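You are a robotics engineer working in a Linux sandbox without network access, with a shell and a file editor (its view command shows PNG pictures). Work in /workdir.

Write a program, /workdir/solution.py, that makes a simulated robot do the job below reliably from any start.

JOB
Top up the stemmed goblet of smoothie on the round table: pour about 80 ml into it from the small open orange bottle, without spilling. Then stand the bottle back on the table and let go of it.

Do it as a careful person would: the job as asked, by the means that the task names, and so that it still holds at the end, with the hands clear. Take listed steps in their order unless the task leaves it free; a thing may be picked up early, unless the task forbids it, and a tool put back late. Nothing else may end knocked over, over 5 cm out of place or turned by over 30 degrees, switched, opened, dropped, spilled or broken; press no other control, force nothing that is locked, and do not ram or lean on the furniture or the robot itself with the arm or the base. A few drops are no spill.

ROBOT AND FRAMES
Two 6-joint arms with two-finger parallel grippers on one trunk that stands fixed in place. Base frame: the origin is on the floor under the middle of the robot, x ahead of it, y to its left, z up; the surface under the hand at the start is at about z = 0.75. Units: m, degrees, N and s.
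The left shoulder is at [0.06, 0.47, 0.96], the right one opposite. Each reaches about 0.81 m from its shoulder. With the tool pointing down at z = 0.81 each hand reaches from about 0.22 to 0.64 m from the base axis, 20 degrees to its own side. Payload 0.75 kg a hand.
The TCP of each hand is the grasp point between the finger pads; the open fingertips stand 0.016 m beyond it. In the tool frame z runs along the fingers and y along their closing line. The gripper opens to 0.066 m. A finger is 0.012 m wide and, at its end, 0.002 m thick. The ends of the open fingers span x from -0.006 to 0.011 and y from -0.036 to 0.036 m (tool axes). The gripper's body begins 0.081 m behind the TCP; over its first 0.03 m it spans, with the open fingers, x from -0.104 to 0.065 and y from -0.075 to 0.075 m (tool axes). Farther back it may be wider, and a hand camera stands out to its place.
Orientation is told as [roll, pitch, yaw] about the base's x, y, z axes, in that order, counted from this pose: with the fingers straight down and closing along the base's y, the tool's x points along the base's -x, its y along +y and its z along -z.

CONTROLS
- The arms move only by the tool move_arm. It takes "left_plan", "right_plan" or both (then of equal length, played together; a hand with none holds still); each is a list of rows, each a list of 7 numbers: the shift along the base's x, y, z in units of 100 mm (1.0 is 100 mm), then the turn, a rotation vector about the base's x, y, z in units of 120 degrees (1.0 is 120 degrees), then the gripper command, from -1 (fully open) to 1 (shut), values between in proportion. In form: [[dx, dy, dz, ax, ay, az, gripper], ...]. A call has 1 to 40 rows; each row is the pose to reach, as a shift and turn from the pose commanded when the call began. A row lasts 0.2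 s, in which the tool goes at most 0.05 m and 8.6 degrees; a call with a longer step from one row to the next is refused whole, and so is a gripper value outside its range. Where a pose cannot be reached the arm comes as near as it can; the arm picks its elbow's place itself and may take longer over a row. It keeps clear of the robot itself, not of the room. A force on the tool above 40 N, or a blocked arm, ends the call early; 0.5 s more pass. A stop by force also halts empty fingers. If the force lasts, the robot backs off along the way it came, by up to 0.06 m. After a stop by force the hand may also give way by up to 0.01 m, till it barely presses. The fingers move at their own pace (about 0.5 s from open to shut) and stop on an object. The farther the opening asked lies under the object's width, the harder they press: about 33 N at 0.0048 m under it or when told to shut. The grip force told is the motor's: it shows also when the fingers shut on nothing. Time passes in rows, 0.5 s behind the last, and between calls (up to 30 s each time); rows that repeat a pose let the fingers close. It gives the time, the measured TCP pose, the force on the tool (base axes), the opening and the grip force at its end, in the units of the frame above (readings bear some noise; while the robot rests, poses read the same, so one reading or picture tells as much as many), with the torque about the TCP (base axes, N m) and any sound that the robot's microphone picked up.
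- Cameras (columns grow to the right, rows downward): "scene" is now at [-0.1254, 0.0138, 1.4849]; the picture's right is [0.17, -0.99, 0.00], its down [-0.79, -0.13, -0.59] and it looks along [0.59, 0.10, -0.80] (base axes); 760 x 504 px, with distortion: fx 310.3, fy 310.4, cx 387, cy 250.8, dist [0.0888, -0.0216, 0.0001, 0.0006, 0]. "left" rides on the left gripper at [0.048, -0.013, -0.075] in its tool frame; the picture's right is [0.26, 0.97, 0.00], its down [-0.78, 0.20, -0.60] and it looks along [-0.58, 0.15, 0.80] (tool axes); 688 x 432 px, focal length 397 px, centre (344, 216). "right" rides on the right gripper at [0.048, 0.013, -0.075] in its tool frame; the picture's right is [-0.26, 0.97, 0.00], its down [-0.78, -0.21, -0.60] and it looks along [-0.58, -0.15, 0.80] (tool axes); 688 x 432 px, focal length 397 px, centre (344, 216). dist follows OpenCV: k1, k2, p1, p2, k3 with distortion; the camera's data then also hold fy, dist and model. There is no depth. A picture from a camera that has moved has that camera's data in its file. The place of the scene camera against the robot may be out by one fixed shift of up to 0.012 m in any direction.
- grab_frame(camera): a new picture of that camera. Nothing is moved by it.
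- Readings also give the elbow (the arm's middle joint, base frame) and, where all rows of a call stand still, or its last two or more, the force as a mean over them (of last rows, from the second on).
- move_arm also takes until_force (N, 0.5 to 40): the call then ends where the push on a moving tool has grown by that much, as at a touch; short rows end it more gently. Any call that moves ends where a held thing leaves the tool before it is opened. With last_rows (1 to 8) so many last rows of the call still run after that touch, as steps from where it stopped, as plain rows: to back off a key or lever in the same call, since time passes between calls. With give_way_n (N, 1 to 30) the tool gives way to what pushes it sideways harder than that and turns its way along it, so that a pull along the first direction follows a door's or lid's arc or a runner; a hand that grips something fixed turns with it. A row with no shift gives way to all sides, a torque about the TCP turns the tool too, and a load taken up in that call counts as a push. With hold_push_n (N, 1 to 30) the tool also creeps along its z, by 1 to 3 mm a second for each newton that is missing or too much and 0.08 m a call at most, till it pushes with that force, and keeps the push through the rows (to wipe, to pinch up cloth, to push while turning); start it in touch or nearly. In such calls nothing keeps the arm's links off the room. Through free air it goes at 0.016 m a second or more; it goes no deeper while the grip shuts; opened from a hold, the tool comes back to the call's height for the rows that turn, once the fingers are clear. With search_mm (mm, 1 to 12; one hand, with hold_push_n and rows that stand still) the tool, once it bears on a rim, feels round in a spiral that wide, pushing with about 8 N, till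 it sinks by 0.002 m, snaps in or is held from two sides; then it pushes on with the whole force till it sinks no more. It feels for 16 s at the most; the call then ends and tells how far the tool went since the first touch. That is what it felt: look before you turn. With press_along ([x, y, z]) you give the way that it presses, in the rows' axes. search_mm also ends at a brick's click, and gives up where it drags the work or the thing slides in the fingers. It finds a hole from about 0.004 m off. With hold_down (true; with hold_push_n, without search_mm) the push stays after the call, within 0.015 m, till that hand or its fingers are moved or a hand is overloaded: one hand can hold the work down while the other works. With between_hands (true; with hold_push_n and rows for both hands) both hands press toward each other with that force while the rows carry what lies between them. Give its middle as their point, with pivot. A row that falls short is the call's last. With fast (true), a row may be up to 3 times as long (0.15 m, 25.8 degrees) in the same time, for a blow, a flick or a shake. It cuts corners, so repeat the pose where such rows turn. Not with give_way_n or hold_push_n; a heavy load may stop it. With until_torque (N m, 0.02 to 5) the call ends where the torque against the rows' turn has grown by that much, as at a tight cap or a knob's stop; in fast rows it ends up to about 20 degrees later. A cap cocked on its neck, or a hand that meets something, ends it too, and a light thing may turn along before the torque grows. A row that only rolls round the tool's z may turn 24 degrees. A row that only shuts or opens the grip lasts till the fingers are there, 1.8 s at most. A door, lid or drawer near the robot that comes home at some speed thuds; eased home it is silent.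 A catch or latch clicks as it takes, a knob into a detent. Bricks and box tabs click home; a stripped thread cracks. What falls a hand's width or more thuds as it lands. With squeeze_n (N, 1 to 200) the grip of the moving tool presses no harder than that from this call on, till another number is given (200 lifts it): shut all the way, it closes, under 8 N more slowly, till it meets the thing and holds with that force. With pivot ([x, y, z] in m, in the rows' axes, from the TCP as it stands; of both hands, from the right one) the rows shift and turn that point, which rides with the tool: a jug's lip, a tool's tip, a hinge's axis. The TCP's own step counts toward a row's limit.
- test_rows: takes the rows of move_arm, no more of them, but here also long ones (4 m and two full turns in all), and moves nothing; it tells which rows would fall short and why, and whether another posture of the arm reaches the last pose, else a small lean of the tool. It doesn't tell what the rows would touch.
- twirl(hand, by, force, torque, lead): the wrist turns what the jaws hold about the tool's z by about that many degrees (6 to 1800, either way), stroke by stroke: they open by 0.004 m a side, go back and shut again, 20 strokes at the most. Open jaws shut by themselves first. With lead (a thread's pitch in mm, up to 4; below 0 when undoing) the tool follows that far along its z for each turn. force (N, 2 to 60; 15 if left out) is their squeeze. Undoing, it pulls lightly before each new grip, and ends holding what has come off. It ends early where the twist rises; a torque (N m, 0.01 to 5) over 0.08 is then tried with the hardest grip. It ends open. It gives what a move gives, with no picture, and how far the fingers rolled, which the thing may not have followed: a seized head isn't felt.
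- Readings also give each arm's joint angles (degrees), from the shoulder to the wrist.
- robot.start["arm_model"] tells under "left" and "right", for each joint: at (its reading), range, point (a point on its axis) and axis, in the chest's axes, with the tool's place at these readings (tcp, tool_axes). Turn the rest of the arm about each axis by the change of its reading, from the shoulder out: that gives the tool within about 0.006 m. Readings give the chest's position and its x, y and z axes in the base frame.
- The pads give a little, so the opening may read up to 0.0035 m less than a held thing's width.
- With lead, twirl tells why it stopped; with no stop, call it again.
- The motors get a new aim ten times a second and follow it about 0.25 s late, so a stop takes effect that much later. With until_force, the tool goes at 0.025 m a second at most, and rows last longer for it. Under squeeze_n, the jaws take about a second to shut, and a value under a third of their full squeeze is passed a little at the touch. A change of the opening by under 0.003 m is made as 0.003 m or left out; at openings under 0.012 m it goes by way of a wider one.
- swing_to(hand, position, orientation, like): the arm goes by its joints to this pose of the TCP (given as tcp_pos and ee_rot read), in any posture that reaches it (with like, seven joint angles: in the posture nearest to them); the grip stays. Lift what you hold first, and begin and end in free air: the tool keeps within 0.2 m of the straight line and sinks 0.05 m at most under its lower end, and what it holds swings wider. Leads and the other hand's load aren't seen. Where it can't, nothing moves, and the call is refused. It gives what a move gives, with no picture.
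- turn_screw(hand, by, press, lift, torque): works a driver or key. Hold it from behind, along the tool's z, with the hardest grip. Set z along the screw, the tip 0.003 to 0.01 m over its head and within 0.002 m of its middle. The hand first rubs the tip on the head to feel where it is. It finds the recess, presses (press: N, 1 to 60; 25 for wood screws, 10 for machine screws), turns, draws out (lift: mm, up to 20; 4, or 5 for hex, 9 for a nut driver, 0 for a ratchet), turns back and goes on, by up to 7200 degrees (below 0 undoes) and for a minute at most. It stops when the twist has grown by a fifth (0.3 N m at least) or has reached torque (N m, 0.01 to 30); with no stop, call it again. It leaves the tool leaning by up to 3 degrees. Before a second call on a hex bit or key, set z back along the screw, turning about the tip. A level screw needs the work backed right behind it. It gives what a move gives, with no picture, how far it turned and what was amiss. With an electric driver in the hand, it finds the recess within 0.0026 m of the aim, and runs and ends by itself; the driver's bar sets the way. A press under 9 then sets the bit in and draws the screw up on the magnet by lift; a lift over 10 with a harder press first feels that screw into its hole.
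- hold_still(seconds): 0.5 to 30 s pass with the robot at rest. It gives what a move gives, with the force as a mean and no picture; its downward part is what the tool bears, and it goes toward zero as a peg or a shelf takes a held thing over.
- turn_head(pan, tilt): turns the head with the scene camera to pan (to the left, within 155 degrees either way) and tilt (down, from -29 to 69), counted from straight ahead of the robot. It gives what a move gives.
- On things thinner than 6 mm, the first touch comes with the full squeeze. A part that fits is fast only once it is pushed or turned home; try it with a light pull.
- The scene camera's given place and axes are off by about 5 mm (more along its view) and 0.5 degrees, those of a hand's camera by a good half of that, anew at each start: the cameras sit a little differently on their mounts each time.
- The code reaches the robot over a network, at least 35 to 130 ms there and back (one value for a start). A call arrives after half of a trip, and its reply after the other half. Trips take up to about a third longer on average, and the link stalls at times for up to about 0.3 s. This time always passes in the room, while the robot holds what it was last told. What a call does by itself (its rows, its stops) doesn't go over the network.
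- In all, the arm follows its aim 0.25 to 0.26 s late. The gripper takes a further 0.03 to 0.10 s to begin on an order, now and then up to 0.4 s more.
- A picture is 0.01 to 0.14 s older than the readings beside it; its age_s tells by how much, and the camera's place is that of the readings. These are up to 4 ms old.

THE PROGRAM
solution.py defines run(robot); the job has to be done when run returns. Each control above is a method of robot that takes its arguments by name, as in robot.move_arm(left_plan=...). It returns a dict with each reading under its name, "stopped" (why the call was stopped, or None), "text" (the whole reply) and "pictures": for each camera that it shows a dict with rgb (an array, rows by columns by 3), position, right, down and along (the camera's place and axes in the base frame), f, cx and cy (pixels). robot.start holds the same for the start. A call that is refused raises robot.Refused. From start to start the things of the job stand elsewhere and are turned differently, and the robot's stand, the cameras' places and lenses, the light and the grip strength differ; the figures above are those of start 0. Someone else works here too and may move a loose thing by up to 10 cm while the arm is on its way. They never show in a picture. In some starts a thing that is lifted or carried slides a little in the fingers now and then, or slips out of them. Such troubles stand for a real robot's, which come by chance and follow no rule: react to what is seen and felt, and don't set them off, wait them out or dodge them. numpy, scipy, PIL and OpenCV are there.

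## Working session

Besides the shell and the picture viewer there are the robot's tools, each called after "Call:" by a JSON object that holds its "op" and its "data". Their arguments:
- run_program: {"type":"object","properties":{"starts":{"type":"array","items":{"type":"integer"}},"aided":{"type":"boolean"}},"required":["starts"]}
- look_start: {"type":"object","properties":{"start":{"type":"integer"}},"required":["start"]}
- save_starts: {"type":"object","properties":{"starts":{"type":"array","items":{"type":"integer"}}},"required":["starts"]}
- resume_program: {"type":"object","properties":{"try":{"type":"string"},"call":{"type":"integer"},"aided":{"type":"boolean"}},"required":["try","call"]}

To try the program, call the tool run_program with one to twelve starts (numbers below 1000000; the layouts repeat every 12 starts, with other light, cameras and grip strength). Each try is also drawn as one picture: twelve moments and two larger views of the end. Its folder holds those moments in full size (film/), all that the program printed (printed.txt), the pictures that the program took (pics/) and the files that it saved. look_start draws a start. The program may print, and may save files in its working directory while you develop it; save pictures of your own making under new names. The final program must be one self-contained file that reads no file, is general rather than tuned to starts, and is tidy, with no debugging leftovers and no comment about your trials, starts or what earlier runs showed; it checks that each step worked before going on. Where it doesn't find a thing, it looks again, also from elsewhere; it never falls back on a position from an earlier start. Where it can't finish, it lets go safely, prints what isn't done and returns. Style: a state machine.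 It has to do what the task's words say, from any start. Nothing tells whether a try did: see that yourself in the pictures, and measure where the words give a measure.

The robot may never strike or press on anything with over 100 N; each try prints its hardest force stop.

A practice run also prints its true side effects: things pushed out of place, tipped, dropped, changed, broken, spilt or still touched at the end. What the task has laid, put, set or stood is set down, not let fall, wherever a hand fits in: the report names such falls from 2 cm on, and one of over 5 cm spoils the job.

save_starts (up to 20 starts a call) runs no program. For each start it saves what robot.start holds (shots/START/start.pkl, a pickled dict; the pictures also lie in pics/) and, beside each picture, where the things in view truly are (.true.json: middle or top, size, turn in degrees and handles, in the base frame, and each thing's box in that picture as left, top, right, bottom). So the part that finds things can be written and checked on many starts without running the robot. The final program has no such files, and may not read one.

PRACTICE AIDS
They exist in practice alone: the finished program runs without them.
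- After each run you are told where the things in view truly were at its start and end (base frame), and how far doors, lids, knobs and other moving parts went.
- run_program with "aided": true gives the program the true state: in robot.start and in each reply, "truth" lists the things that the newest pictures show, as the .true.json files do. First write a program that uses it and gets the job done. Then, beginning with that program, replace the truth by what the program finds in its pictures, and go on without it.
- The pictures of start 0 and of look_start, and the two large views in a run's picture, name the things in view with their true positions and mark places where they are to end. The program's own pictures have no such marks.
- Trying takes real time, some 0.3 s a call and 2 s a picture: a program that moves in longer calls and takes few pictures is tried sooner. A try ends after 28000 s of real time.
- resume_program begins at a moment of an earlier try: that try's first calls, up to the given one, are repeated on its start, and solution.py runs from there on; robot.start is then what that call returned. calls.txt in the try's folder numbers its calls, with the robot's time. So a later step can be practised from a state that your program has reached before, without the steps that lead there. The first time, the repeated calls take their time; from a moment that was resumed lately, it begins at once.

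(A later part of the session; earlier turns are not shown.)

```bash
cd /workdir; cat src/00_head.py src/10_view.py src/20_bottle.py
```

```text
"""Top up the goblet with about 80 ml from the bottle, then stand the bottle back.

The right hand takes the bottle from the side, guided by its own camera, and
pours by rolling its wrist. The left hand only carries a camera: it lines the
bottle's lip up with the goblet and reads the level of the smoothie.
Lengths are in metres, angles in degrees, volumes in millilitres.
"""
import warnings
from collections import namedtuple
from enum import Enum

import cv2
import numpy as np
from scipy.spatial.transform import Rotation

AHEAD, UP = np.array([1.0, 0.0, 0.0]), np.array([0.0, 0.0, 1.0])
TABLE_Z, MAT_Z = 0.75, 0.752

# The robot.
SHOULDER = {"left": np.array([0.06, 0.47, 0.96]), "right": np.array([0.06, -0.47, 0.96])}
UPPER_ARM, FOREARM, HAND, ELBOW_OFFSET = 0.3059, 0.3, 0.2, 11.31
FRICTION = np.array([1.15, 0.35])  # the angles by which the shoulder and the elbow trail their aims
OPEN, SHUT = -1.0, 1.0
FINGERS_DOWN = np.diag([-1.0, 1.0, -1.0])
FINGER_FACE = np.array([[0.0175, -0.014], [0.0075, 0.016], [-0.0024, 0.016], [-0.0057, -0.006]])  # tool x, z
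HAND_CORNERS = np.array([[x, side * y, z] for side in (1, -1) for x, y, z in (  # with a margin toward the tips
    (-0.008, 0.033, -0.006), (-0.028, 0.047, -0.045), (-0.104, 0.03, -0.072),
    (-0.025, 0.075, -0.072), (-0.01, 0.075, -0.072), (0.005, 0.075, -0.072), (0.02, 0.075, -0.072))])
HAND_FROM_ABOVE = np.array([[0.081, 0.075], [0.19, 0.075], [0.25, 0.03]])  # behind the TCP, to the side

# The bottle: heights above its foot, and radii.
BOTTLE_HEIGHTS = [0.0, 0.005, 0.085, 0.0935, 0.108, 0.122, 0.126, 0.148]
BOTTLE_RADII = [0.024, 0.028, 0.028, 0.0265, 0.0214, 0.0167, 0.0165, 0.0165]
BOTTLE_TOP, BOTTLE_RADIUS, LIP_RADIUS = 0.148, 0.028, 0.016
LABEL_TOP, BAND_HEIGHT, BAND_WIDTH = 0.083, 0.0803, 0.0056
LABEL_PANELS = [[-22, 78, 0.0172, 0.0774], [102, 202, 0.0172, 0.0774], [228, 312, 0.0636, 0.0774]]  # angles, heights
COLLAR_HEIGHT, COLLAR_RADIUS, COLLAR_TOP_RADIUS = 0.1322, 0.0195, 0.0187

# The goblet: heights above its foot, and outer radii.
BOWL_HEIGHTS = [0.045, 0.052, 0.06, 0.07, 0.08, 0.09, 0.10, 0.11, 0.125, 0.145, 0.17]
BOWL_RADII = [0.0065, 0.014, 0.0216, 0.0292, 0.0344, 0.0381, 0.0403, 0.0412, 0.0405, 0.0374, 0.032]
RIM_HEIGHT, RIM_RADIUS, FOOT_RADIUS, GOBLET_RADIUS, BOWL_WALL = 0.169, 0.0307, 0.0345, 0.041, 0.0012
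USUAL_LEVEL = 0.09
LID_HEIGHT, LID_RADIUS = 0.015, 0.021


# ---------------------------------------------------------------- geometry

def unit(v):
    return v / np.maximum(np.linalg.norm(v, axis=-1, keepdims=True), 1e-12)


def dot(a, b):
    return np.sum(a * b, axis=-1, keepdims=True)


def flat(v):
    return v * [1.0, 1.0, 0.0]


def angle_between(a, b):
    return float(np.degrees(np.arccos(np.clip(unit(a) @ unit(b), -1, 1))))


def turn(axis, degrees):
    return Rotation.from_euler(axis, degrees, degrees=True).as_matrix()


def turn_by(vector):
    return Rotation.from_rotvec(vector, degrees=True).as_matrix()


def turn_onto(a, b):
    """The shortest rotation that takes direction a to direction b."""
    return turn_by(unit(np.cross(a, b)) * angle_between(a, b))


def rotation_vector(matrix):
    return Rotation.from_matrix(matrix).as_rotvec(degrees=True)


def euler_angles(order, matrix):
    with warnings.catch_warnings():
        warnings.simplefilter("ignore")  # at gimbal lock any of the solutions will do
        return Rotation.from_matrix(matrix).as_euler(order, degrees=True)


class Pose(namedtuple("Pose", "at axes")):
    """A tool pose: the TCP, and the tool's axes as columns."""

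    def shifted(self, by):
        return Pose(self.at + by, self.axes)

    def turned(self, rotation, pivot):
        return Pose(pivot + rotation @ (self.at - pivot), rotation @ self.axes)


class Thing(namedtuple("Thing", "foot axis front", defaults=(UP, AHEAD))):
    """A round thing: the middle of its foot, its axis and the way it faces. Each may be a stack of guesses."""

    def point(self, height):
        return self.foot + height * self.axis

    def shifted(self, by):
        return self._replace(foot=self.foot + by)

    def seen_from(self, pose):
        return Thing((self.foot - pose.at) @ pose.axes, self.axis @ pose.axes, self.front @ pose.axes)

    def carried_by(self, pose):
        return Thing(pose.at + pose.axes @ self.foot, pose.axes @ self.axis, pose.axes @ self.front)
# ---------------------------------------------------------------- pictures

YELLOW, RED = 1, 2  # colour channels; channel 0 is the brightness
PALE_YELLOW = np.array([0.5, 0.5, -1.0])  # weights of the channels: bright, yellow and not red


class View:
    """A picture with its camera. Colours are logarithms (G, G/B, R/G), so that their
    differences don't depend on exposure or colour cast; hidden places read as NaN."""

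    def __init__(self, picture):
        self.origin = np.array(picture["position"], float)
        self.axes = np.array([picture[key] for key in ("right", "down", "along")], float)
        self.focal = np.array([picture["f"], picture.get("fy", picture["f"])])
        self.centre = np.array([picture["cx"], picture["cy"]]) - 0.5
        self.distortion = picture.get("dist")
        red, green, blue = np.log(np.asarray(picture["rgb"], np.float32) + 12).transpose(2, 0, 1)
        self.colours = np.dstack([green, green - blue, red - green])
        self.usual = np.median(self.colours[::4, ::4], axis=(0, 1))
        self.hidden = np.zeros(green.shape, np.uint8)
        self.blurred = {}

    def pixels(self, points):
        local = (points - self.origin) @ self.axes.T
        depth = np.maximum(local[..., 2], 1e-3)
        x, y = local[..., 0] / depth, local[..., 1] / depth
        if self.distortion is not None:
            k1, k2, p1, p2, k3 = self.distortion
            r2 = np.minimum(x * x + y * y, 3.0)
            gain = 1 + r2 * (k1 + r2 * (k2 + r2 * k3))
            x, y = (x * gain + 2 * p1 * x * y + p2 * (r2 + 2 * x * x),
                    y * gain + 2 * p2 * x * y + p1 * (r2 + 2 * y * y))
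        return np.stack([x, y], axis=-1) * self.focal + self.centre

    def anchor(self, seen, known, height):
        """Correct the camera's pose so that a thing as it was seen comes to lie where it is known to be."""
        correction = turn_onto(seen.axis, known.axis)
        self.origin = known.point(height) + correction @ (self.origin - seen.point(height))
        self.axes = self.axes @ correction.T

    def relate_to(self, pose):
        """Count places in a tool's frame from now on."""
        self.origin, self.axes = (self.origin - pose.at) @ pose.axes, self.axes @ pose.axes

    def hide(self, points):
        """Leave out what lies within the outline of these points."""
        hull = cv2.convexHull(np.clip(self.pixels(points), -5000, 5000).astype(np.int32).reshape(-1, 2))
        cv2.fillConvexPoly(self.hidden, hull, 1)
        cv2.polylines(self.hidden, [hull], True, 1, 7)
        self.blurred = {}

    def hide_thing(self, thing, height, radius):
        self.hide(np.vstack([self.ring(thing, end, radius, np.arange(0, 360, 20))[0] for end in (0.0, height)]))

    def colour(self, points, blur):
        if blur not in self.blurred:
            shown = (1.0 - self.hidden[..., None]).astype(np.float32)
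            weight = cv2.GaussianBlur(shown, (0, 0), blur)[..., None]
            image = cv2.GaussianBlur(self.colours * shown, (0, 0), blur) / np.maximum(weight, 1e-6)
            image[self.hidden > 0] = np.nan
            self.blurred[blur] = image
        where = np.clip(self.pixels(points), -9, 9999).astype(np.float32)
        values = cv2.remap(self.blurred[blur], where.reshape(-1, where.shape[-2], 2), None, cv2.INTER_LINEAR,
                           borderMode=cv2.BORDER_CONSTANT, borderValue=(np.nan,) * 3)
        return values.reshape(points.shape)

    def sides(self, points, tangents, blur, gap=0.0):
        """The colours to the left and right of a curve, facing along its tangents."""
        rays = points - self.origin
        reach = gap + (1.0 + 1.2 * blur) * np.sqrt(dot(rays, rays)) / self.focal[0]
        step = unit(np.cross(tangents, rays)) * reach
        return self.colour(points + step, blur), self.colour(points - step, blur)

    def facing(self, thing):
        """Directions square to a thing's axis: toward the camera, and to the camera's right."""
        toward = self.origin - thing.foot
        toward = toward - dot(toward, thing.axis) * thing.axis
        return unit(toward), np.cross(thing.axis, unit(toward)), np.sqrt(dot(toward, toward))

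    def ring(self, thing, height, radius, angles):
        """Points and tangents of a circle round a thing; angle 0 is nearest to the camera."""
        toward, right, _ = self.facing(thing)
        cos, sin = np.cos(np.radians(angles))[:, None], np.sin(np.radians(angles))[:, None]
        return thing.point(height) + radius * (cos * toward + sin * right), cos * right - sin * toward

    def flanks(self, thing, heights, radii):
        """Points and tangents of a thing's two side outlines, with its inside to their left."""
        toward, right, distance = self.facing(thing)
        slopes = np.gradient(radii, heights)[:, None]
        heights, radii = heights[:, None], radii[:, None]
        above = dot(self.origin - thing.foot, thing.axis) - heights
        cos = np.clip((radii + slopes * above) / distance, -0.99, 0.99)
        points, tangents = [], []
        for side in (1, -1):
            outward = cos * toward + side * np.sqrt(1 - cos ** 2) * right
            points.append(thing.point(heights) + radii * outward)
            tangents.append(side * (thing.axis + slopes * outward))
        return np.concatenate(points, axis=-2), np.concatenate(tangents, axis=-2)


def support(contrast, scale, unseen=0.0):
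    """How well a curve's contrasts bear a guess out, from -1 to 1."""
    return np.mean(np.nan_to_num(contrast / (np.abs(contrast) + scale), nan=unseen), axis=-1)


def best_fit(score, spread, blurs, groups=4, rounds=25, crowd=32):
    """Maximise score(offsets, blur) within +-spread, from coarse to fine. Separate groups of guesses
    evolve side by side (differential evolution), so that one false edge can't draw them all."""
    random = np.random.default_rng(0)
    spread = np.asarray(spread, float)
    group = np.arange(groups)[:, None]
    offsets = random.triangular(-1, 0, 1, (groups, 10 * crowd, len(spread))) * spread
    for blur in blurs:
        scores = score(offsets.reshape(-1, len(spread)), blur).reshape(groups, -1)
        for done in range(rounds):
            order = np.argsort(-scores)[:, :crowd]
            offsets, scores = offsets[group, order], scores[group, order]
            a, b = offsets[group, random.integers(crowd, size=(2, groups, crowd))]
            leaders = offsets[group, random.integers(crowd // 4, size=(groups, crowd))]
            trials = offsets + random.uniform(0.4, 1.0, (groups, crowd, 1)) * (leaders - offsets + a - b)
            if done < 3:
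                trials += random.normal(0, 0.01 * blur, trials.shape) * spread
            trials = np.clip(trials, -spread, spread)
            results = score(trials.reshape(-1, len(spread)), blur).reshape(groups, -1)
            better = results > scores
            if done == 0:
                better[:, crowd // 4:] = True
            offsets[better], scores[better] = trials[better], results[better]
    return offsets.reshape(-1, len(spread))[np.argmax(scores)], float(np.max(scores))


def varied(thing, offsets, pivot):
    """A thing shifted by offsets[0:3], leant by offsets[3:5] about the point at height pivot and spun by offsets[5]."""
    across = unit(np.cross(thing.axis, thing.front))
    axis = unit(thing.axis + np.radians(offsets[..., 3:5]) @ np.array([across, np.cross(thing.axis, across)]))
    front, spin = unit(thing.front - dot(thing.front, axis) * axis), np.radians(offsets[..., 5:6])
    return Thing(thing.point(pivot) + offsets[..., :3] - pivot * axis, axis,
                 np.cos(spin) * front + np.sin(spin) * np.cross(axis, front))


def fit(score, guess, pivot, blurs, shift, lean, sight=np.zeros(3), spin=0.0, extra=0.0, **effort):
    """The thing near a guess, and one more number, that maximise score(thing, number, blur); and that score.
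    The thing may be off by shift to any side, and farther by the vector sight."""
    limits = np.diag([*np.broadcast_to(shift, 3), lean, lean, spin, extra])
    limits[:3, :3] += np.outer(unit(sight), sight)

    def likely(tried, blur):
        offsets = tried[:, None] @ limits
        return score(varied(guess, offsets, pivot), offsets[..., 6:], blur) - 0.01 * np.sum(tried[:, :5] ** 2, axis=1)

    best, quality = best_fit(likely, np.ones(7), blurs, **effort)
    return varied(guess, best @ limits, pivot), best[6] * extra, quality


def find_on_table(score, height, needed):
    """The upright thing anywhere within reach that maximises score(thing, blur); None if it scores too low."""
    def best_of(xs, ys, blur):
        feet = np.array([[x, y, height] for x in xs for y in ys])
        scores = score(Thing(feet[:, None]), blur)
        return [(feet[i], scores[i]) for i in np.argsort(-scores)[:8]]

    near = np.arange(-0.008, 0.0081, 0.001)
    rough = best_of(np.arange(0.17, 0.85, 0.006), np.arange(-0.35, 0.42, 0.006), 1.0)
    foot, quality = max((best_of(x + near, y + near, 0.5)[0] for (x, y, _), _ in rough), key=lambda found: found[1])
    return Thing(foot) if quality > needed else None


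def finger_face(side, opening):
    return np.insert(FINGER_FACE, 1, side * opening / 2, axis=1)


def hide_fingers(view, pose, opening):
    for side in (1, -1):
        face = finger_face(side, opening)
        face[[0, 3]] += (face[[0, 3]] - face[[1, 2]]) * [[1.3], [2.2]]
        back = face + np.outer([0.025, 0.002, 0.002, 0.025], [0, side, 0])
        view.hide(pose.at + np.vstack([face, back]) @ pose.axes.T)


def fit_camera_mount(view, pose, opening):
    """How far a hand camera sits off its told place (tool axes), by where the fingertips show."""
    points, tangents = [], []
    for side in (1, -1):
        face = finger_face(side, opening)[::side]
        for a, b in zip(face, face[1:]):
            points += [a + share * (b - a) for share in np.linspace(0.1, 0.9, 9)]
            tangents += [b - a] * 9
    points, tangents = np.array(points), np.array(tangents) @ pose.axes.T

    def score(offsets, blur):
        inside, outside = view.sides(pose.at + (points - offsets[:, None]) @ pose.axes.T, tangents, blur)
        return support((outside - inside) @ [1.0, 0.0, 1.0], 0.6) - 1000 * np.sum(offsets ** 2, axis=1)

    return best_fit(score, [0.008] * 3, (2.0, 0.8), rounds=15)


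# ---------------------------------------------------------------- the bottle in the pictures

def bottle_radius(heights):
    return np.interp(heights, BOTTLE_HEIGHTS, BOTTLE_RADII)


def lip_of(bottle):
    """The lowest point of a tipped bottle's mouth."""
    return bottle.point(BOTTLE_TOP) + LIP_RADIUS * unit(bottle.axis[2] * bottle.axis - UP)


def orange_rays(view, middle, within, count=120):
    """Sight lines through the borders of the orange patches round a point."""
    yellow = cv2.GaussianBlur(view.colours[..., YELLOW], (0, 0), 1.0) - view.usual[YELLOW]
    red = cv2.GaussianBlur(view.colours[..., RED], (0, 0), 1.0) - view.usual[RED]
    patches = ((yellow > 0.35) & (yellow > 0.15 + 0.6 * red) & (view.hidden == 0)).astype(np.uint8)
    patches = cv2.morphologyEx(patches, cv2.MORPH_OPEN, np.ones((3, 3), np.uint8))
    rows, columns = np.nonzero(patches > cv2.erode(patches, np.ones((5, 5), np.uint8)))
    rays = unit(np.c_[(np.c_[columns, rows] - view.centre) / view.focal, np.ones(len(rows))] @ view.axes)
    rays = rays[np.linalg.norm(np.cross(rays, middle - view.origin), axis=1) < within]
    return np.random.default_rng(0).permutation(rays)[:count]


def orange_covered(view, bottle, rays, blur):
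    """The share of these sight lines that meet the bottle."""
    if len(rays) == 0:
        return np.zeros(len(bottle.foot))
    start = view.origin - bottle.foot
    rise, level = dot(rays, bottle.axis), dot(start, bottle.axis)
    along = (rise * level - dot(rays, start)) / np.maximum(1 - rise ** 2, 1e-6)
    height = (level + along * rise)[..., 0]
    off = np.abs(dot(start, unit(np.cross(rays, bottle.axis))))[..., 0]
    beyond = np.maximum(off - BOTTLE_RADIUS, np.abs(height - BOTTLE_TOP / 2) - 0.7 * BOTTLE_TOP)
    return np.mean(1 / (1 + np.maximum(beyond, 0) / (0.001 * blur)), axis=-1)


def outline_support(view, bottle, blur):
    heights = np.linspace(0.008, LABEL_TOP, 20)
    inside, outside = view.sides(*view.flanks(bottle, heights, bottle_radius(heights)), blur)
    change = inside - outside
    change[..., YELLOW] = np.maximum(change[..., YELLOW], -0.15)
    clean = np.clip((view.usual[YELLOW] + 0.6 - outside[..., YELLOW]) / 0.3, 0, 1)
    return support(clean * np.sqrt(change ** 2 @ [0.5, 1.0, 1.0]), 0.15, unseen=0.35 / blur)


def shoulder_support(view, bottle, blur):
    heights = np.linspace(0.088, 0.122, 10)
    points, tangents = view.flanks(bottle, heights, bottle_radius(heights))
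    change = view.colour(points, blur) - view.sides(points, tangents, blur)[1]
    return support(np.linalg.norm(change, axis=-1), 0.15, unseen=0.25 / blur)


def band_support(view, bottle, blur):
    """The orange band along the label's top."""
    toward, right, distance = view.facing(bottle)
    arc = np.arccos(np.minimum(BOTTLE_RADIUS / distance, 1)) * np.linspace(-0.8, 0.8, 15)[:, None]
    points = bottle.point(BAND_HEIGHT) + BOTTLE_RADIUS * (np.cos(arc) * toward + np.sin(arc) * right)
    below, low, high, above = (view.colour(points + rise * BAND_WIDTH * bottle.axis, blur)[..., YELLOW]
                               for rise in (-0.7, -0.3, 0.3, 0.7))
    return (support((low + high) / 2 - view.usual[YELLOW] - 0.15, 0.3, unseen=0.15 / blur)
            + support(np.maximum(low - below, 0) + np.maximum(high - above, 0), 0.5, unseen=0.15 / blur)) / 2


def collar_support(view, bottle, blur):
    points, tangents = view.ring(bottle, COLLAR_HEIGHT, COLLAR_RADIUS, np.linspace(-88, 88, 26))
    beside = np.maximum(*view.sides(points, tangents, blur, gap=0.0012))
    return support((view.colour(points, blur) - beside)[..., YELLOW], 0.3, unseen=0.2 / blur)


def panel_borders():
    """Places (angle, height) along the borders of the label's white panels, and the way the border runs there."""
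    places, ways = [], []
    for left, right, low, high in LABEL_PANELS:
        corners = np.array([[left, low], [right, low], [right, high], [left, high], [left, low]])
        for a, b in zip(corners, corners[1:]):
            count = 8 if a[1] == b[1] else int((high - low) / 0.005)
            places += [a + (b - a) * (i + 1) / (count + 1) for i in range(count)]
            ways += [np.sign(b - a)] * count
    return np.array(places), np.array(ways)


PANEL_PLACES, PANEL_WAYS = panel_borders()


def label_support(view, bottle, blur):
    angles = np.radians(PANEL_PLACES[:, :1])
    outward = np.cos(angles) * bottle.front + np.sin(angles) * np.cross(bottle.axis, bottle.front)
    points = bottle.point(PANEL_PLACES[:, 1:]) + BOTTLE_RADIUS * outward
    tangents = PANEL_WAYS[:, :1] * np.cross(bottle.axis, outward) + PANEL_WAYS[:, 1:] * bottle.axis
    change = np.subtract(*view.sides(points, tangents, blur)) @ [0.0, -1.0, -1.0]
    weight = np.clip(dot(outward, unit(view.origin - points))[..., 0] / 0.5, 0, 1) * np.isfinite(change)
    return np.nansum(weight * change / (np.abs(change) + 0.7), axis=-1) / (weight.sum(axis=-1) + 5)


def shape_support(view, bottle, blur):
    return (0.38 * outline_support(view, bottle, blur) + 0.12 * shoulder_support(view, bottle, blur)
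            + 0.25 * band_support(view, bottle, blur) + 0.25 * collar_support(view, bottle, blur))


def bottle_support(view, bottle, blur):
    return (shape_support(view, bottle, blur) + label_support(view, bottle, blur)) / 2


def track_bottle(view, guess, shift, lean, depth):
    """The bottle close to a guess in a view from the side, and how well it fits.
    Its distance may be off by the share depth."""
    bottle, _, quality = fit(lambda tried, _, blur: bottle_support(view, tried, blur), guess, LABEL_TOP,
                             (4.0, 2.0, 1.0), shift, lean, depth * (guess.point(LABEL_TOP) - view.origin), spin=20.0)
    return bottle, quality


def neck_support(view, bottle, blur):
    """The bottle's top from close by, where the collar shows as a broad band."""
    ring = view.ring(bottle, COLLAR_HEIGHT, COLLAR_TOP_RADIUS, np.linspace(-60, 60, 20))[0]
    below, low, high, above = (view.colour(ring + rise * bottle.axis, blur)[..., YELLOW]
                               for rise in (-0.0036, -0.0014, 0.0014, 0.0036))
    return (0.5 * support(np.minimum(low - below, high - above), 0.2)
            + 0.2 * shoulder_support(view, bottle, blur) + 0.3 * band_support(view, bottle, blur))


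def between_fingers(view, evidence):
    """A score for a bottle in the tool's frame, where the fingers keep it from leaning sideways."""
    return lambda bottle, _, blur: evidence(view, bottle, blur) - 3 * bottle.axis[:, 0, 1] ** 2


def track_held(view, guess):
    """The bottle with its label between the fingers, however it has slid; and how well it fits."""
    bottle, _, quality = fit(between_fingers(view, bottle_support), guess, 0.06, (4.0, 2.0, 1.0),
                             [0.03, 0.003, 0.012], 15.0, spin=25.0, groups=6)
    return bottle, quality


def track_neck(view, guess):
    """As track_held, for a bottle that has slid past its label."""
    bottle, _, quality = fit(between_fingers(view, neck_support), guess, COLLAR_HEIGHT, (4.0, 2.0),
                             [0.03, 0.003, 0.05], 30.0, groups=8)
    return bottle, quality


def fit_bottle(view, guess, shift, lean):
    """As track_bottle, for a rough guess that doesn't know which way the label faces."""
    rays = orange_rays(view, guess.point(BOTTLE_TOP / 2), BOTTLE_TOP / 2 + np.max(shift) / 2)

    def score(bottle, _, blur):
        return 0.8 * shape_support(view, bottle, blur) + 0.2 * orange_covered(view, bottle, rays, blur)

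    rough = fit(score, guess, LABEL_TOP, (4.0, 2.0), shift, lean, groups=8)[0]
    spun = varied(rough, np.outer(np.arange(0.0, 360.0, 3.0), np.eye(6)[5])[:, None], LABEL_TOP)
    scores = label_support(view, spun, 6.0)
    peaks = [i for i in np.argsort(-scores) if scores[i] == np.roll(scores, 8 - i)[:17].max()][:3]
    bottle, _ = max((track_bottle(view, rough._replace(front=spun.front[i, 0]), 0.004, 6.0, 0.15) for i in peaks),
                    key=lambda found: found[1])
    return track_bottle(view, bottle, 0.004, 5.0, 0.1)


def mouth_support(view, bottle, blur):
    """The collar as it shows from the mouth's side: a ring, yellower than the room and paler than the juice."""
    points, tangents = view.ring(bottle, COLLAR_HEIGHT, COLLAR_TOP_RADIUS, np.linspace(-165, 165, 40))
    ring, inner, outer = (np.minimum(colour - view.usual, [np.inf, 0.33, np.inf]) @ [0.4, 1.0, -1.5]
                          for colour in (view.colour(points, blur), *view.sides(points, tangents, blur, gap=0.001)))
    return (support(ring - inner, 0.25) + 2 * support(ring - outer, 0.25)) / 3


def fit_mouth(near, far, anchor, guess, shift):
    """The tipped bottle close to a guess, by a near and a far view at once, and how clearly both show its collar.
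    The two cameras agree on the upright line through anchor, but may be turned against each other about it."""
    rays = [orange_rays(view, guess.point(LABEL_TOP), BOTTLE_TOP / 2 + shift, 50) for view in (near, far)]

    def skewed(bottle, skew):
        spin = np.radians(skew) * UP
        return Thing(bottle.foot + np.cross(spin, bottle.foot - anchor),
                     unit(bottle.axis + np.cross(spin, bottle.axis)))

    def score(bottle, skew, blur):
        close = skewed(bottle, skew)
        return (0.4 * (mouth_support(near, close, blur) + mouth_support(far, bottle, blur / 2))
                + 0.1 * (orange_covered(near, close, rays[0], blur) + orange_covered(far, bottle, rays[1], blur))
                - 1e-4 * skew[:, 0, 0] ** 2)

    bottle, skew, _ = fit(score, guess, COLLAR_HEIGHT, (1.6, 0.8), shift, 6.0, extra=12.0, groups=round(400 * shift))
    clearness = [mouth_support(near, skewed(bottle, skew), 0.7), mouth_support(far, bottle, 0.7)]
    return bottle, float(np.sqrt(np.prod(np.maximum(clearness, 0))))


def bottle_from_afar(view, bottle, blur):
    """From above, however full: orange within the label's top, the outline round it and the collar over it."""
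    inside = view.colour(view.ring(bottle, 0.07, 0.013, np.arange(0, 360, 36))[0], blur) - view.usual
    orange = support(np.minimum(inside[..., YELLOW], 3 * inside[..., RED] + 0.3), 0.2)
    return np.maximum(orange, 0) * (mouth_support(view, bottle, blur) + 0.6 * outline_support(view, bottle, 1.0))


def bottle_in_glare(view, bottle, blur):
    """As bottle_from_afar, where the picture is so bright that orange shows as yellow."""
    inside = view.colour(view.ring(bottle, 0.095, 0.013, np.arange(0, 360, 36))[0], blur) - view.usual
    return np.maximum(support(inside[..., YELLOW] - 0.15, 0.1), 0) * shape_support(view, bottle, 2 * blur)


def find_bottle(view):
    return (find_on_table(lambda thing, blur: bottle_from_afar(view, thing, blur), TABLE_Z, 0.42)
            or find_on_table(lambda thing, blur: bottle_in_glare(view, thing, blur), TABLE_Z, 0.28))


def lid_from_afar(view, lid, blur):
    inside, outside = (view.colour(view.ring(lid, LID_HEIGHT, share * LID_RADIUS, np.arange(0, 360, 30))[0], blur)
                       for share in (0.6, 2.0))
    return support(np.minimum((inside - outside)[..., YELLOW], 2 * (outside - inside)[..., RED]), 0.3)


def find_lid(view):
    return find_on_table(lambda thing, blur: lid_from_afar(view, thing, blur), TABLE_Z, 0.3)
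```

```bash
cd /workdir; cat src/22_goblet.py src/30_arm.py; cat dev/drop.py dev/trace.py; cat dev/n4.py; ls runs | tail -20
```

```text
# ---------------------------------------------------------------- the goblet in the pictures

def bowl_radius(heights):
    return np.interp(heights, BOWL_HEIGHTS, BOWL_RADII)


def volume_between(low, high):
    return 1e6 * np.pi * np.mean((bowl_radius(np.linspace(low, high, 50)) - BOWL_WALL) ** 2) * (high - low)


def rim_support(view, goblet, blur):
    """The rim is a thin line, mostly dark, that differs from what lies on both its sides."""
    points, tangents = view.ring(goblet, RIM_HEIGHT, RIM_RADIUS, np.arange(0, 360, 9))
    line = view.colour(points, blur)
    inner, outer = (line - side for side in view.sides(points, tangents, blur, gap=0.0005))
    return support(np.sqrt(np.maximum(dot(inner, outer)[..., 0], 0)), 0.15, unseen=0.1 / max(blur, 1))


def edge_support(view, points, tangents, blur):
    change = np.subtract(*view.sides(points, tangents, blur))
    return support(np.linalg.norm(change, axis=-1), 0.15, unseen=0.3 / blur)


def surface_support(view, goblet, level, blur):
    """The edge of the smoothie's surface, on the far side, where it is clearest."""
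    points, tangents = view.ring(goblet, level, bowl_radius(level) - BOWL_WALL, np.arange(75, 290, 6))
    return support(np.subtract(*view.sides(points, tangents, blur)) @ PALE_YELLOW, 0.6)


def smoothie_support(view, goblet, level, blur):
    """The smoothie as a pale patch that stands out from all round it."""
    inside, outside = (view.colour(view.ring(goblet, height, radius, np.arange(0, 360, 30))[0], blur) @ PALE_YELLOW
                       for height, radius in ((level, 0.022), (level - 0.008, 0.06)))
    return support(np.sort(inside - outside)[..., :9], 0.3)


def goblet_support(view, goblet, level, blur):
    low, high = np.linspace(0.05, 0.078, 12), np.linspace(0.11, 0.166, 14)
    underside = np.subtract(*view.sides(*view.flanks(goblet, low, bowl_radius(low)), blur)) @ PALE_YELLOW
    return (0.25 * surface_support(view, goblet, level, blur) + 0.15 * smoothie_support(view, goblet, level, blur)
            + 0.24 * rim_support(view, goblet, blur) + 0.12 * support(underside, 0.15)
            + 0.12 * edge_support(view, *view.flanks(goblet, high, bowl_radius(high)), blur)
            + 0.12 * edge_support(view, *view.ring(goblet, 0.002, FOOT_RADIUS, np.arange(0, 360, 9)), blur))


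def fit_goblet(view, guess, level, shift):
    """The goblet near a guess in a close view, and how well it fits."""
    def score(goblet, rise, blur):
        return goblet_support(view, goblet, level + rise, blur)

    rough = fit(score, guess, level, (4.0, 2.0), shift, 12.0, extra=0.015, groups=6)[0]
    goblet, _, quality = fit(score, rough, level, (2.0, 1.2, 0.8), 0.005, 6.0,
                             0.1 * (rough.point(level) - view.origin), extra=0.015, groups=6)
    return goblet, quality


def read_level(view, goblet):
    """The height of the smoothie above the goblet's foot, and how clearly it shows."""
    levels = np.arange(0.06, 0.15, 0.0001)
    scores = surface_support(view, goblet, levels[:, None, None], 1.0)
    return levels[np.argmax(scores)], float(np.max(scores))


def goblet_from_afar(view, goblet, level, blur):
    return (0.35 * smoothie_support(view, goblet, level, blur) + 0.25 * surface_support(view, goblet, level, blur)
            + 0.4 * rim_support(view, goblet, blur))


def find_goblet(view, level):
    return find_on_table(lambda thing, blur: goblet_from_afar(view, thing, level, blur), MAT_Z, 0.37)
# ---------------------------------------------------------------- the arms

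class Setback(Exception):
    """A step didn't work out."""


def take_picture(robot, camera):
    return View(robot.grab_frame(camera=camera)["pictures"][camera])


def tool_axes(heading, dip, roll=0.0):
    """Fingers pointing toward a heading and dipped below level; at roll 0 the camera is underneath."""
    return turn("z", heading) @ turn("y", dip - 90) @ FINGERS_DOWN @ turn("z", roll)


def heading_of(direction):
    return float(np.degrees(np.arctan2(direction[1], direction[0])))


def toward(heading):
    return turn("z", heading)[:, 0]


class Arm:
    """One arm. Its joints are soft, so the pose that it reads trails the pose that it is aimed at."""

    def __init__(self, robot, hand):
        self.robot, self.hand, self.shoulder = robot, hand, SHOULDER[hand]
        self.grip = OPEN
        self.camera_offset = np.zeros(3)
        self.droop = np.zeros(2)  # the part of the shoulder's and the elbow's lag that comes from weight
        self.note(robot.start)
        self.aim = self.pose

    def note(self, reply):
        self.pose = Pose(np.array(reply[f"{self.hand}_tcp_pos"]),
                         turn("xyz", reply[f"{self.hand}_ee_rot"]) @ FINGERS_DOWN)
        self.opening, self.grip_force = reply[f"{self.hand}_opening"], reply[f"{self.hand}_finger_force"]
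        self.elbow = np.array(reply[f"{self.hand}_elbow"])

    def calibrate_camera(self):
        self.camera_offset, _ = fit_camera_mount(take_picture(self.robot, self.hand), self.pose, self.opening)

    def look(self):
        view = take_picture(self.robot, self.hand)
        view.origin += self.pose.axes @ self.camera_offset
        hide_fingers(view, self.pose, self.opening)
        return view

    def heading_to(self, point):
        return heading_of(point - self.shoulder)

    def outward(self, point, dip, roll=0.0):
        """The pose at a point with the fingers pointing away from the shoulder."""
        return Pose(np.array(point), tool_axes(self.heading_to(point), dip, roll))

    def span_to(self, point):
        return np.linalg.norm(flat(point - self.shoulder))

    def to_the_right(self, pose, distance):
        """A pose swung so far to the right round the shoulder."""
        return pose.turned(turn("z", -np.degrees(distance / self.span_to(pose.at))), self.shoulder)

    def bends(self, pose):
        """The shoulder's and the elbow's angles for a pose, with the elbow up."""
        wrist = pose.at - HAND * pose.axes[:, 2] - self.shoulder
        span = np.linalg.norm(wrist)
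        upper, fore = (np.degrees(np.arccos(min((a * a + span * span - b * b) / (2 * a * span), 1)))
                       for a, b in ((UPPER_ARM, FOREARM), (FOREARM, UPPER_ARM)))
        return np.array([angle_between(wrist, UP) - upper - ELBOW_OFFSET, upper + fore + ELBOW_OFFSET])

    def lag(self):
        return self.bends(self.aim) - self.bends(self.pose)

    def swing(self, point, dip, roll=0.0):
        """Go by the joints to an outward pose, with the elbow up and the forearm untwisted."""
        target = self.outward(point, dip, roll)
        shoulder, elbow = self.bends(target)
        side = 1 if self.hand == "right" else -1
        joints = [side * self.heading_to(point), shoulder, 0, elbow, 0, 90 - shoulder - elbow + dip, side * roll]
        reply = self.robot.swing_to(hand=self.hand, position=target.at.tolist(), like=[float(q) for q in joints],
                                    orientation=euler_angles("xyz", target.axes @ FINGERS_DOWN).tolist())
        self.arrive(reply, target)

    def arrive(self, reply, aim):
        before = self.bends(self.pose)
        self.note(reply)
        trouble = reply["stopped"] or next((key for key in reply if "out of reach" in key), None)
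        self.aim = self.pose if trouble else aim
        if trouble:
            raise Setback(f"the {self.hand} arm didn't get there: {trouble}")
        moved = self.bends(self.pose) - before
        self.droop = np.where(np.abs(moved) > 0.3, self.lag() - np.sign(moved) * FRICTION, self.droop)

    def play(self, aims, **options):
        for first in range(0, len(aims), 20):
            part = aims[first:first + 20]
            rows = [[*(10 * (aim.at - self.aim.at)), *(rotation_vector(aim.axes @ self.aim.axes.T) / 120), self.grip]
                    for aim in part]
            self.arrive(self.robot.move_arm(**{f"{self.hand}_plan": np.array(rows).tolist()}, **options), part[-1])

    def way(self, start, end, step, turn_step, swing=0.0):
        """Aims that lead smoothly from one pose to another, on an arc that swings so far round the shoulder."""
        first, last = start.at - self.shoulder, turn("z", -swing) @ (end.at - self.shoulder)
        twist = rotation_vector(turn("z", -swing) @ end.axes @ start.axes.T)
        length = np.linalg.norm(last - first) + abs(np.radians(swing)) * np.linalg.norm([first, last], axis=1).max()
        count = int(1.6 * max(length / step, (np.linalg.norm(twist) + abs(swing)) / turn_step)) + 1
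        shares = (1 - np.cos(np.pi * np.arange(1, count + 1) / count)) / 2
        return [Pose(start.at + share * (last - first), turn_by(share * twist) @ start.axes)
                .turned(turn("z", share * swing), self.shoulder) for share in shares]

    def sweep(self, target, step=0.045, turn_step=8.0):
        swing = self.heading_to(target.at) - self.heading_to(self.aim.at)
        self.play(self.way(self.aim, target, step, turn_step, swing))

    def braced(self, target):
        """The aim at which the shoulder and the elbow are both about to move toward a target."""
        needed = self.bends(target) - self.bends(self.pose)
        ways = np.sign(needed) * (np.abs(needed) > 0.25)
        shoulder, elbow = ways * np.clip(ways * (self.droop - self.lag()) + FRICTION, 0, 2 * FRICTION)
        hinge = toward(self.heading_to(self.pose.at - HAND * self.pose.axes[:, 2]) + 90)
        return self.aim.turned(turn_by(elbow * hinge), self.elbow).turned(turn_by(shoulder * hinge), self.shoulder)

    def nudge(self, target, step=0.02, turn_step=5.0):
        """Move the aim by what the readings still lack of a target."""
        start = self.braced(target)
        end = Pose(start.at + target.at - self.pose.at, target.axes @ self.pose.axes.T @ start.axes)
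        self.play([start] + self.way(start, end, step, turn_step))

    def settle(self, target, within=0.002, tries=3):
        for _ in range(tries):
            self.nudge(target)
            if np.linalg.norm(target.at - self.pose.at) < within:
                break

    def shut(self, squeeze):
        self.grip = SHUT
        self.play([self.aim] * 7, squeeze_n=squeeze)

    def open(self):
        self.grip = OPEN
        self.play([self.aim] * 5)
        if self.opening < 0.06:
            raise Setback("the fingers didn't open")

    def wait(self, seconds):
        self.note(self.robot.hold_still(seconds=seconds))


# ---- development only: loosen the grip during the lift
DROPS=[0.038,0.05,0.058,0.044,0.066]
_sh=Job.see_held
def _see_held(j):
    R=j.right; T=lambda:(j.robot.truth['smoothie bottle']['centre'],j.robot.truth['smoothie bottle']['tilt'])
    if j.robot.tag=='lift' and DROPS and j.clearance()>DROPS[0]:
        c=j.clearance(); DROPS.pop(0); R.grip=1-2*(R.opening+.004)/.066; R.play([R.aim]*2); R.grip=SHUT; R.play([R.aim]*4)
        j.pouring_over=not DROPS
        print('drop %.0f'%(c*1000),R.opening,T())
    _sh(j)
    if j.robot.tag=='lower': print('  est lean %.0f clear %.0f'%(angle_between(j.held.carried_by(R.pose).axis,j.standing.axis),j.clearance()*1000))
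Job.see_held=_see_held
_lg=Job.let_go
def _let_go(j):
    T=lambda:(j.robot.truth['smoothie bottle']['centre'],j.robot.truth['smoothie bottle']['tilt'])
    a=T(); r=_lg(j); print('  let go',a,T()); return r
Job.let_go=_let_go
# ---- development only: tracing
TR=[]
def say(*a): TR.append(' '.join(str(x) for x in a))
SPY=[None]; JOB=[None]; Q=[]
def _wrapf(name):
    f=globals()[name]
    def g(*a,**k):
        r=f(*a,**k); Q.append(np.round(r[-1],2).tolist())
        if LOG: LOG[-1]['notes'][name]=(tuple(r[0]) if isinstance(r[0],Thing) else r[0],r[-1],[(v.origin.copy(),v.axes.copy()) for v in a if isinstance(v,View)],next((tuple(x) for x in a if isinstance(x,Thing)),None))
        return r
    globals()[name]=g
for _n in ('track_bottle','track_held','track_neck','fit_goblet','read_level','fit_mouth'): _wrapf(_n)
def _true_lip(j):
    T=j.robot.truth
    if 'goblet' not in T: return None
    b=j.held.carried_by(j.right.pose); t=np.radians(T['smoothie bottle']['tilt']); a=unit(flat(b.axis))*np.sin(t)+UP*np.cos(t)
    return Thing(np.array(T['smoothie bottle']['centre'])-0.074*a-np.array(T['goblet']['centre'])-0.084*UP,a)
CHEAT=False
def _wrapm(name):
    f=getattr(Job,name)
    def g(j,*a,**k):
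        state=name.upper() in State.__members__
        if state: j.robot.tag=name; say('==',name,j.robot.last['clock'])
        n=len(Q)
        try: return f(j,*a,**k)
        finally:
            R=j.right; q=Q[n:]; del Q[n:]; T=j.robot.truth.get('smoothie bottle'); tt=(T['centre'],T['tilt']) if T else ''
            if LOG: LOG[-1]['notes']['job']={k:(tuple(v) if isinstance(v,tuple) else v) for k,v in vars(j).items() if k not in('robot','left','right','failed') and not isinstance(v,View)}
            if name=='see_standing':
                t=j.standing.seen_from(R.pose); say(' stand',j.standing.point(.058)*1000,np.degrees(j.standing.axis[:2]),'tool',t.point(.058)*1000,q[-1:],tt)
            elif name=='see_held' and j.held: say(' held',j.held.point(.058)*1000,np.degrees(j.held.axis[1:]),q[-1:],R.opening,tt)
            elif name=='see_lip' and j.held:
                b=j.held.carried_by(R.pose).shifted(j.misread); M=turn('z',heading_of(b.axis)); tr=_true_lip(j)
                say(' lip t',j.robot.last['clock'],'tilt',round(j.tilt,1),round(angle_between(b.axis,UP),1),'ml',round(j.poured(),1),'seen',(lip_of(b)-j.goblet.point(RIM_HEIGHT))@M*1000,'true',lip_of(tr)@M*1000 if tr else '','mis',j.misread@M*1000,q[-1:])
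                if CHEAT: j.misread=j.misread+lip_of(tr)-lip_of(b)+j.goblet.point(RIM_HEIGHT)
            elif state and (q or name=='survey'): say(' q',q, *( [j.bottle.foot*1000,j.goblet.foot*1000,j.lid and j.lid.foot*1000] if name=='survey' and j.bottle and j.goblet else [j.heading,j.hold.openings] if name=='reach' else [round(j.level*1000,1)]))
    setattr(Job,name,g)
for _n in [s.name.lower() for s in State if hasattr(Job,s.name.lower())]+['see_standing','see_held','see_lip']: _wrapm(_n)
_run2=run
def run(robot):
    try: _run2(robot)
    finally: open('trace.txt','w').write('\n'.join(TR)+'\n')
from data import *
V=[]
for run,s in [(37,45),(37,37),(37,2),(37,41),(36,3),(36,32),(36,8),(34,3),(35,45),(33,25)]:
    L=rlog(run,s); e0=L[0]
    off=fit_camera_mount(View(e0['pic']),rpose(e0['r'],'right'),e0['r']['right_opening'])[0]
    prev=None; g=None
    for e in L:
        if e['cam']!='right' or 'job' not in e['notes']: continue
        j=e['notes']['job']; pose=rpose(e['r'],'right')
        if e['tag']=='grasp': st=Thing(*j['standing']); prev=st.seen_from(pose); g=(pose.at[2],e['r']['right_opening']); done=False; continue
        if not j['held']: continue
        t=next((t for t in e['truth'] or [] if 'bottle' in t['name']),None)
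        if run==35: t=dict(centre=[0,0,.824 if e['r']['clock']!=154.2 else .848],tilt=25 if e['r']['clock']>155 else 0)
        if t and e['tag'] in('lift','lower') and not done:
            slid=pose.at[2]-g[0]-(t['centre'][2]-.824)
            if slid>.018 and t['centre'][2]<.83:
                V.append(dict(run=run,s=s,clock=e['r']['clock'],pic=e['pic'],off=off,pose=pose,op=e['r']['right_opening'],op0=g[1],st=st,prev=prev,slid=slid,tilt=t['tilt'],notes={k:(v[0],v[1]) for k,v in e['notes'].items() if k!='job'}))
                done=-np.dot(j['held'][0],j['held'][1])>.075
        prev=Thing(*j['held'])
pickle.dump([{k:(tuple(v) if isinstance(v,tuple) else v) for k,v in c.items()} for c in V],open('/tmp/drops.pkl','wb'))
ims=[]
for c in V:
    print(c['run'],c['s'],c['clock'],'true h %.0f'%((c['slid']-c['prev'].foot@c['prev'].axis)*1000),'tilt',c['tilt'],'op %.1f narrowed %.1f'%(c['op']*1000,(c['op0']-c['op'])*1000),*['| %s q%.2f h%.0f lean %.0f cz %.0f'%(k[6:],q,-1000*np.dot(b[0],b[1]),angle_between(c['pose'].axes@b[1],c['st'].axis),1000*Thing(*b).point(COLLAR_HEIGHT)[2]) for k,(b,q) in c['notes'].items()])
    if c['run']==37 and c['op']>.042:
        v=View(c['pic']); v.origin+=c['pose'].axes@c['off']; v.relate_to(c['pose']); im=np.array(c['pic']['rgb']); draw_bottle(im,v,Thing(*list(c['notes'].values())[-1][0])); ims.append(cv2.resize(im,None,fx=.7,fy=.7))
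mont(ims,'/tmp/a.png',4,1)
035_start38
035_start39
035_start40
035_start41
035_start42
035_start43
035_start44
035_start45
035_start46
035_start47
036_start25
036_start3
036_start32
036_start44
036_start45
036_start8
037_start2
037_start37
037_start41
037_start45
```

```bash
cd /workdir/dev; python3 n4.py 2>&1 | tail -60; cat /workdir/runs/037_start2/printed.txt
```

```text
37 45 60.9 true h 107 tilt 0 op 44.2 narrowed 6.7 | held q0.26 h39 lean 5 cz -29
37 45 65.8 true h 95 tilt 0 op 38.1 narrowed 12.8 | held q0.29 h19 lean 2 cz -29 | neck q0.48 h111 lean 9 cz -0
37 45 146.5 true h 137 tilt 2 op 30.1 narrowed 20.8 | held q0.25 h80 lean 4 cz -17 | neck q0.45 h121 lean 8 cz 18
37 45 217.6 true h 105 tilt 1 op 45.1 narrowed 5.8 | held q0.26 h54 lean 7 cz -3
37 45 220.2 true h 110 tilt 2 op 39.7 narrowed 11.2 | held q0.30 h47 lean 6 cz 7 | neck q0.52 h105 lean 11 cz -6
37 45 301.8 true h 136 tilt 1 op 33.0 narrowed 17.9 | held q0.30 h27 lean 3 cz -23 | neck q0.49 h131 lean 9 cz 34
37 37 55.5 true h 101 tilt 1 op 46.9 narrowed 4.0 | held q0.23 h43 lean 15 cz 11 | neck q0.54 h90 lean 11 cz 0
37 37 129.7 true h 110 tilt 0 op 39.2 narrowed 10.6 | held q0.26 h60 lean 2 cz -16 | neck q0.51 h105 lean 1 cz 1
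37 37 206.6 true h 121 tilt 0 op 32.6 narrowed 16.8 | held q0.26 h76 lean 2 cz -21 | neck q0.49 h109 lean 11 cz 22
37 37 276.3 true h 106 tilt 1 op 42.9 narrowed 7.7 | held q0.24 h57 lean 3 cz -11 | neck q0.49 h98 lean 9 cz 1
37 37 350.5 true h 122 tilt 0 op 32.5 narrowed 17.4 | held q0.25 h70 lean 9 cz -18 | neck q0.47 h108 lean 4 cz 29
37 2 54.6 true h 101 tilt 0 op 47.6 narrowed 2.3 | held q0.24 h87 lean 16 cz -28 | neck q0.49 h83 lean 13 cz 7
37 41 107.6 true h 97 tilt 1 op 48.6 narrowed 1.6 | held q0.24 h71 lean 3 cz -14 | neck q0.43 h97 lean 7 cz -7
37 41 176.1 true h 111 tilt 0 op 39.3 narrowed 10.1 | held q0.26 h65 lean 3 cz -9 | neck q0.50 h112 lean 4 cz -4
37 41 237.4 true h 79 tilt 7 op 49.1 narrowed 0.3 | held q0.41 h78 lean 8 cz -19
37 41 309.6 true h 121 tilt 0 op 32.8 narrowed 16.6 | held q0.23 h74 lean 16 cz 13 | neck q0.43 h119 lean 5 cz 4
37 41 376.3 true h 103 tilt 0 op 44.2 narrowed 5.5 | held q0.25 h58 lean 2 cz -18 | neck q0.47 h104 lean 4 cz -8
37 41 449.5 true h 129 tilt 2 op 25.7 narrowed 23.7 | held q0.22 h67 lean 3 cz -11 | neck q0.30 h112 lean 22 cz 1
36 3 46.0 true h 88 tilt 5 op 50.0 narrowed -0.4 | held q0.33 h88 lean 6 cz -14
36 3 109.4 true h 124 tilt 11 op 34.0 narrowed 14.8 | held q0.26 h68 lean 9 cz -27
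36 32 97.4 true h 79 tilt 4 op 49.3 narrowed 0.4 | held q0.36 h80 lean 3 cz -17
34 3 43.3 true h 76 tilt 3 op 50.0 narrowed 0.0 | held q0.34 h70 lean 4 cz -17
34 3 317.5 true h 80 tilt 0 op 50.8 narrowed -0.4 | held q0.38 h81 lean 1 cz -9
35 45 47.6 true h 83 tilt 0 op 51.2 narrowed 0.0 | held q0.41 h84 lean 0 cz -7
35 45 100.4 true h 82 tilt 0 op 51.2 narrowed 0.0 | held q0.42 h82 lean 2 cz -8
35 45 159.7 true h 117 tilt 25 op 26.9 narrowed 24.0 | held q0.29 h61 lean 4 cz -23
33 25 37.9 true h 81 tilt 11 op 53.2 narrowed -2.2 | held q0.36 h83 lean 12 cz -23
drop 41 0.0476 ([0.314, -0.076, 0.824], 0)
LIFT: the bottle slides in the fingers
  est lean 21 clear 29
!! set_down move_arm stopped in row 1 (right hand): the held thing left the tool; the commanded pose is now the measured one []
SET_DOWN: the right arm didn't get there: stopped in row 1 (right hand): the held thing left the tool; the commanded pose is now the measured one
  let go ([0.304, -0.121, 0.824], 32) ([0.296, -0.143, 0.814], 53)
BACK_OFF: the hand's camera doesn't find the bottle standing
REACH: the hand's camera doesn't find the bottle standing
REACH: the hand's camera doesn't find the bottle standing
SURVEY: the bottle and the goblet aren't both seen standing
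!! reach move_arm None [('right hand out of reach, approached as far as the arm can', "row 3 (row 3: the arm would meet the robot's body; short by 0.005 m and 1.0 degrees)")]
REACH: the right arm didn't get there: right hand out of reach, approached as far as the arm can
!! reach move_arm None [('right hand out of reach, approached as far as the arm can', 'row 4 (row 4: joint 3 at its end (1 is at the shoulder); short by 0.025 m and 4.0 degrees)')]
REACH: the right arm didn't get there: right hand out of reach, approached as far as the arm can
!! withdraw move_arm None [('right hand out of reach, approached as far as the arm can', "row 3 (row 3: the arm can't take that pose from this posture; short by 0.007 m and 1.0 degrees)")]
WITHDRAW: the right arm didn't get there: right hand out of reach, approached as far as the arm can
SURVEY: the bottle and the goblet aren't both seen standing
Poured about 0 ml.
Not done: the goblet should have got 80 ml.
Not done: the bottle wasn't seen standing free on the table.
```

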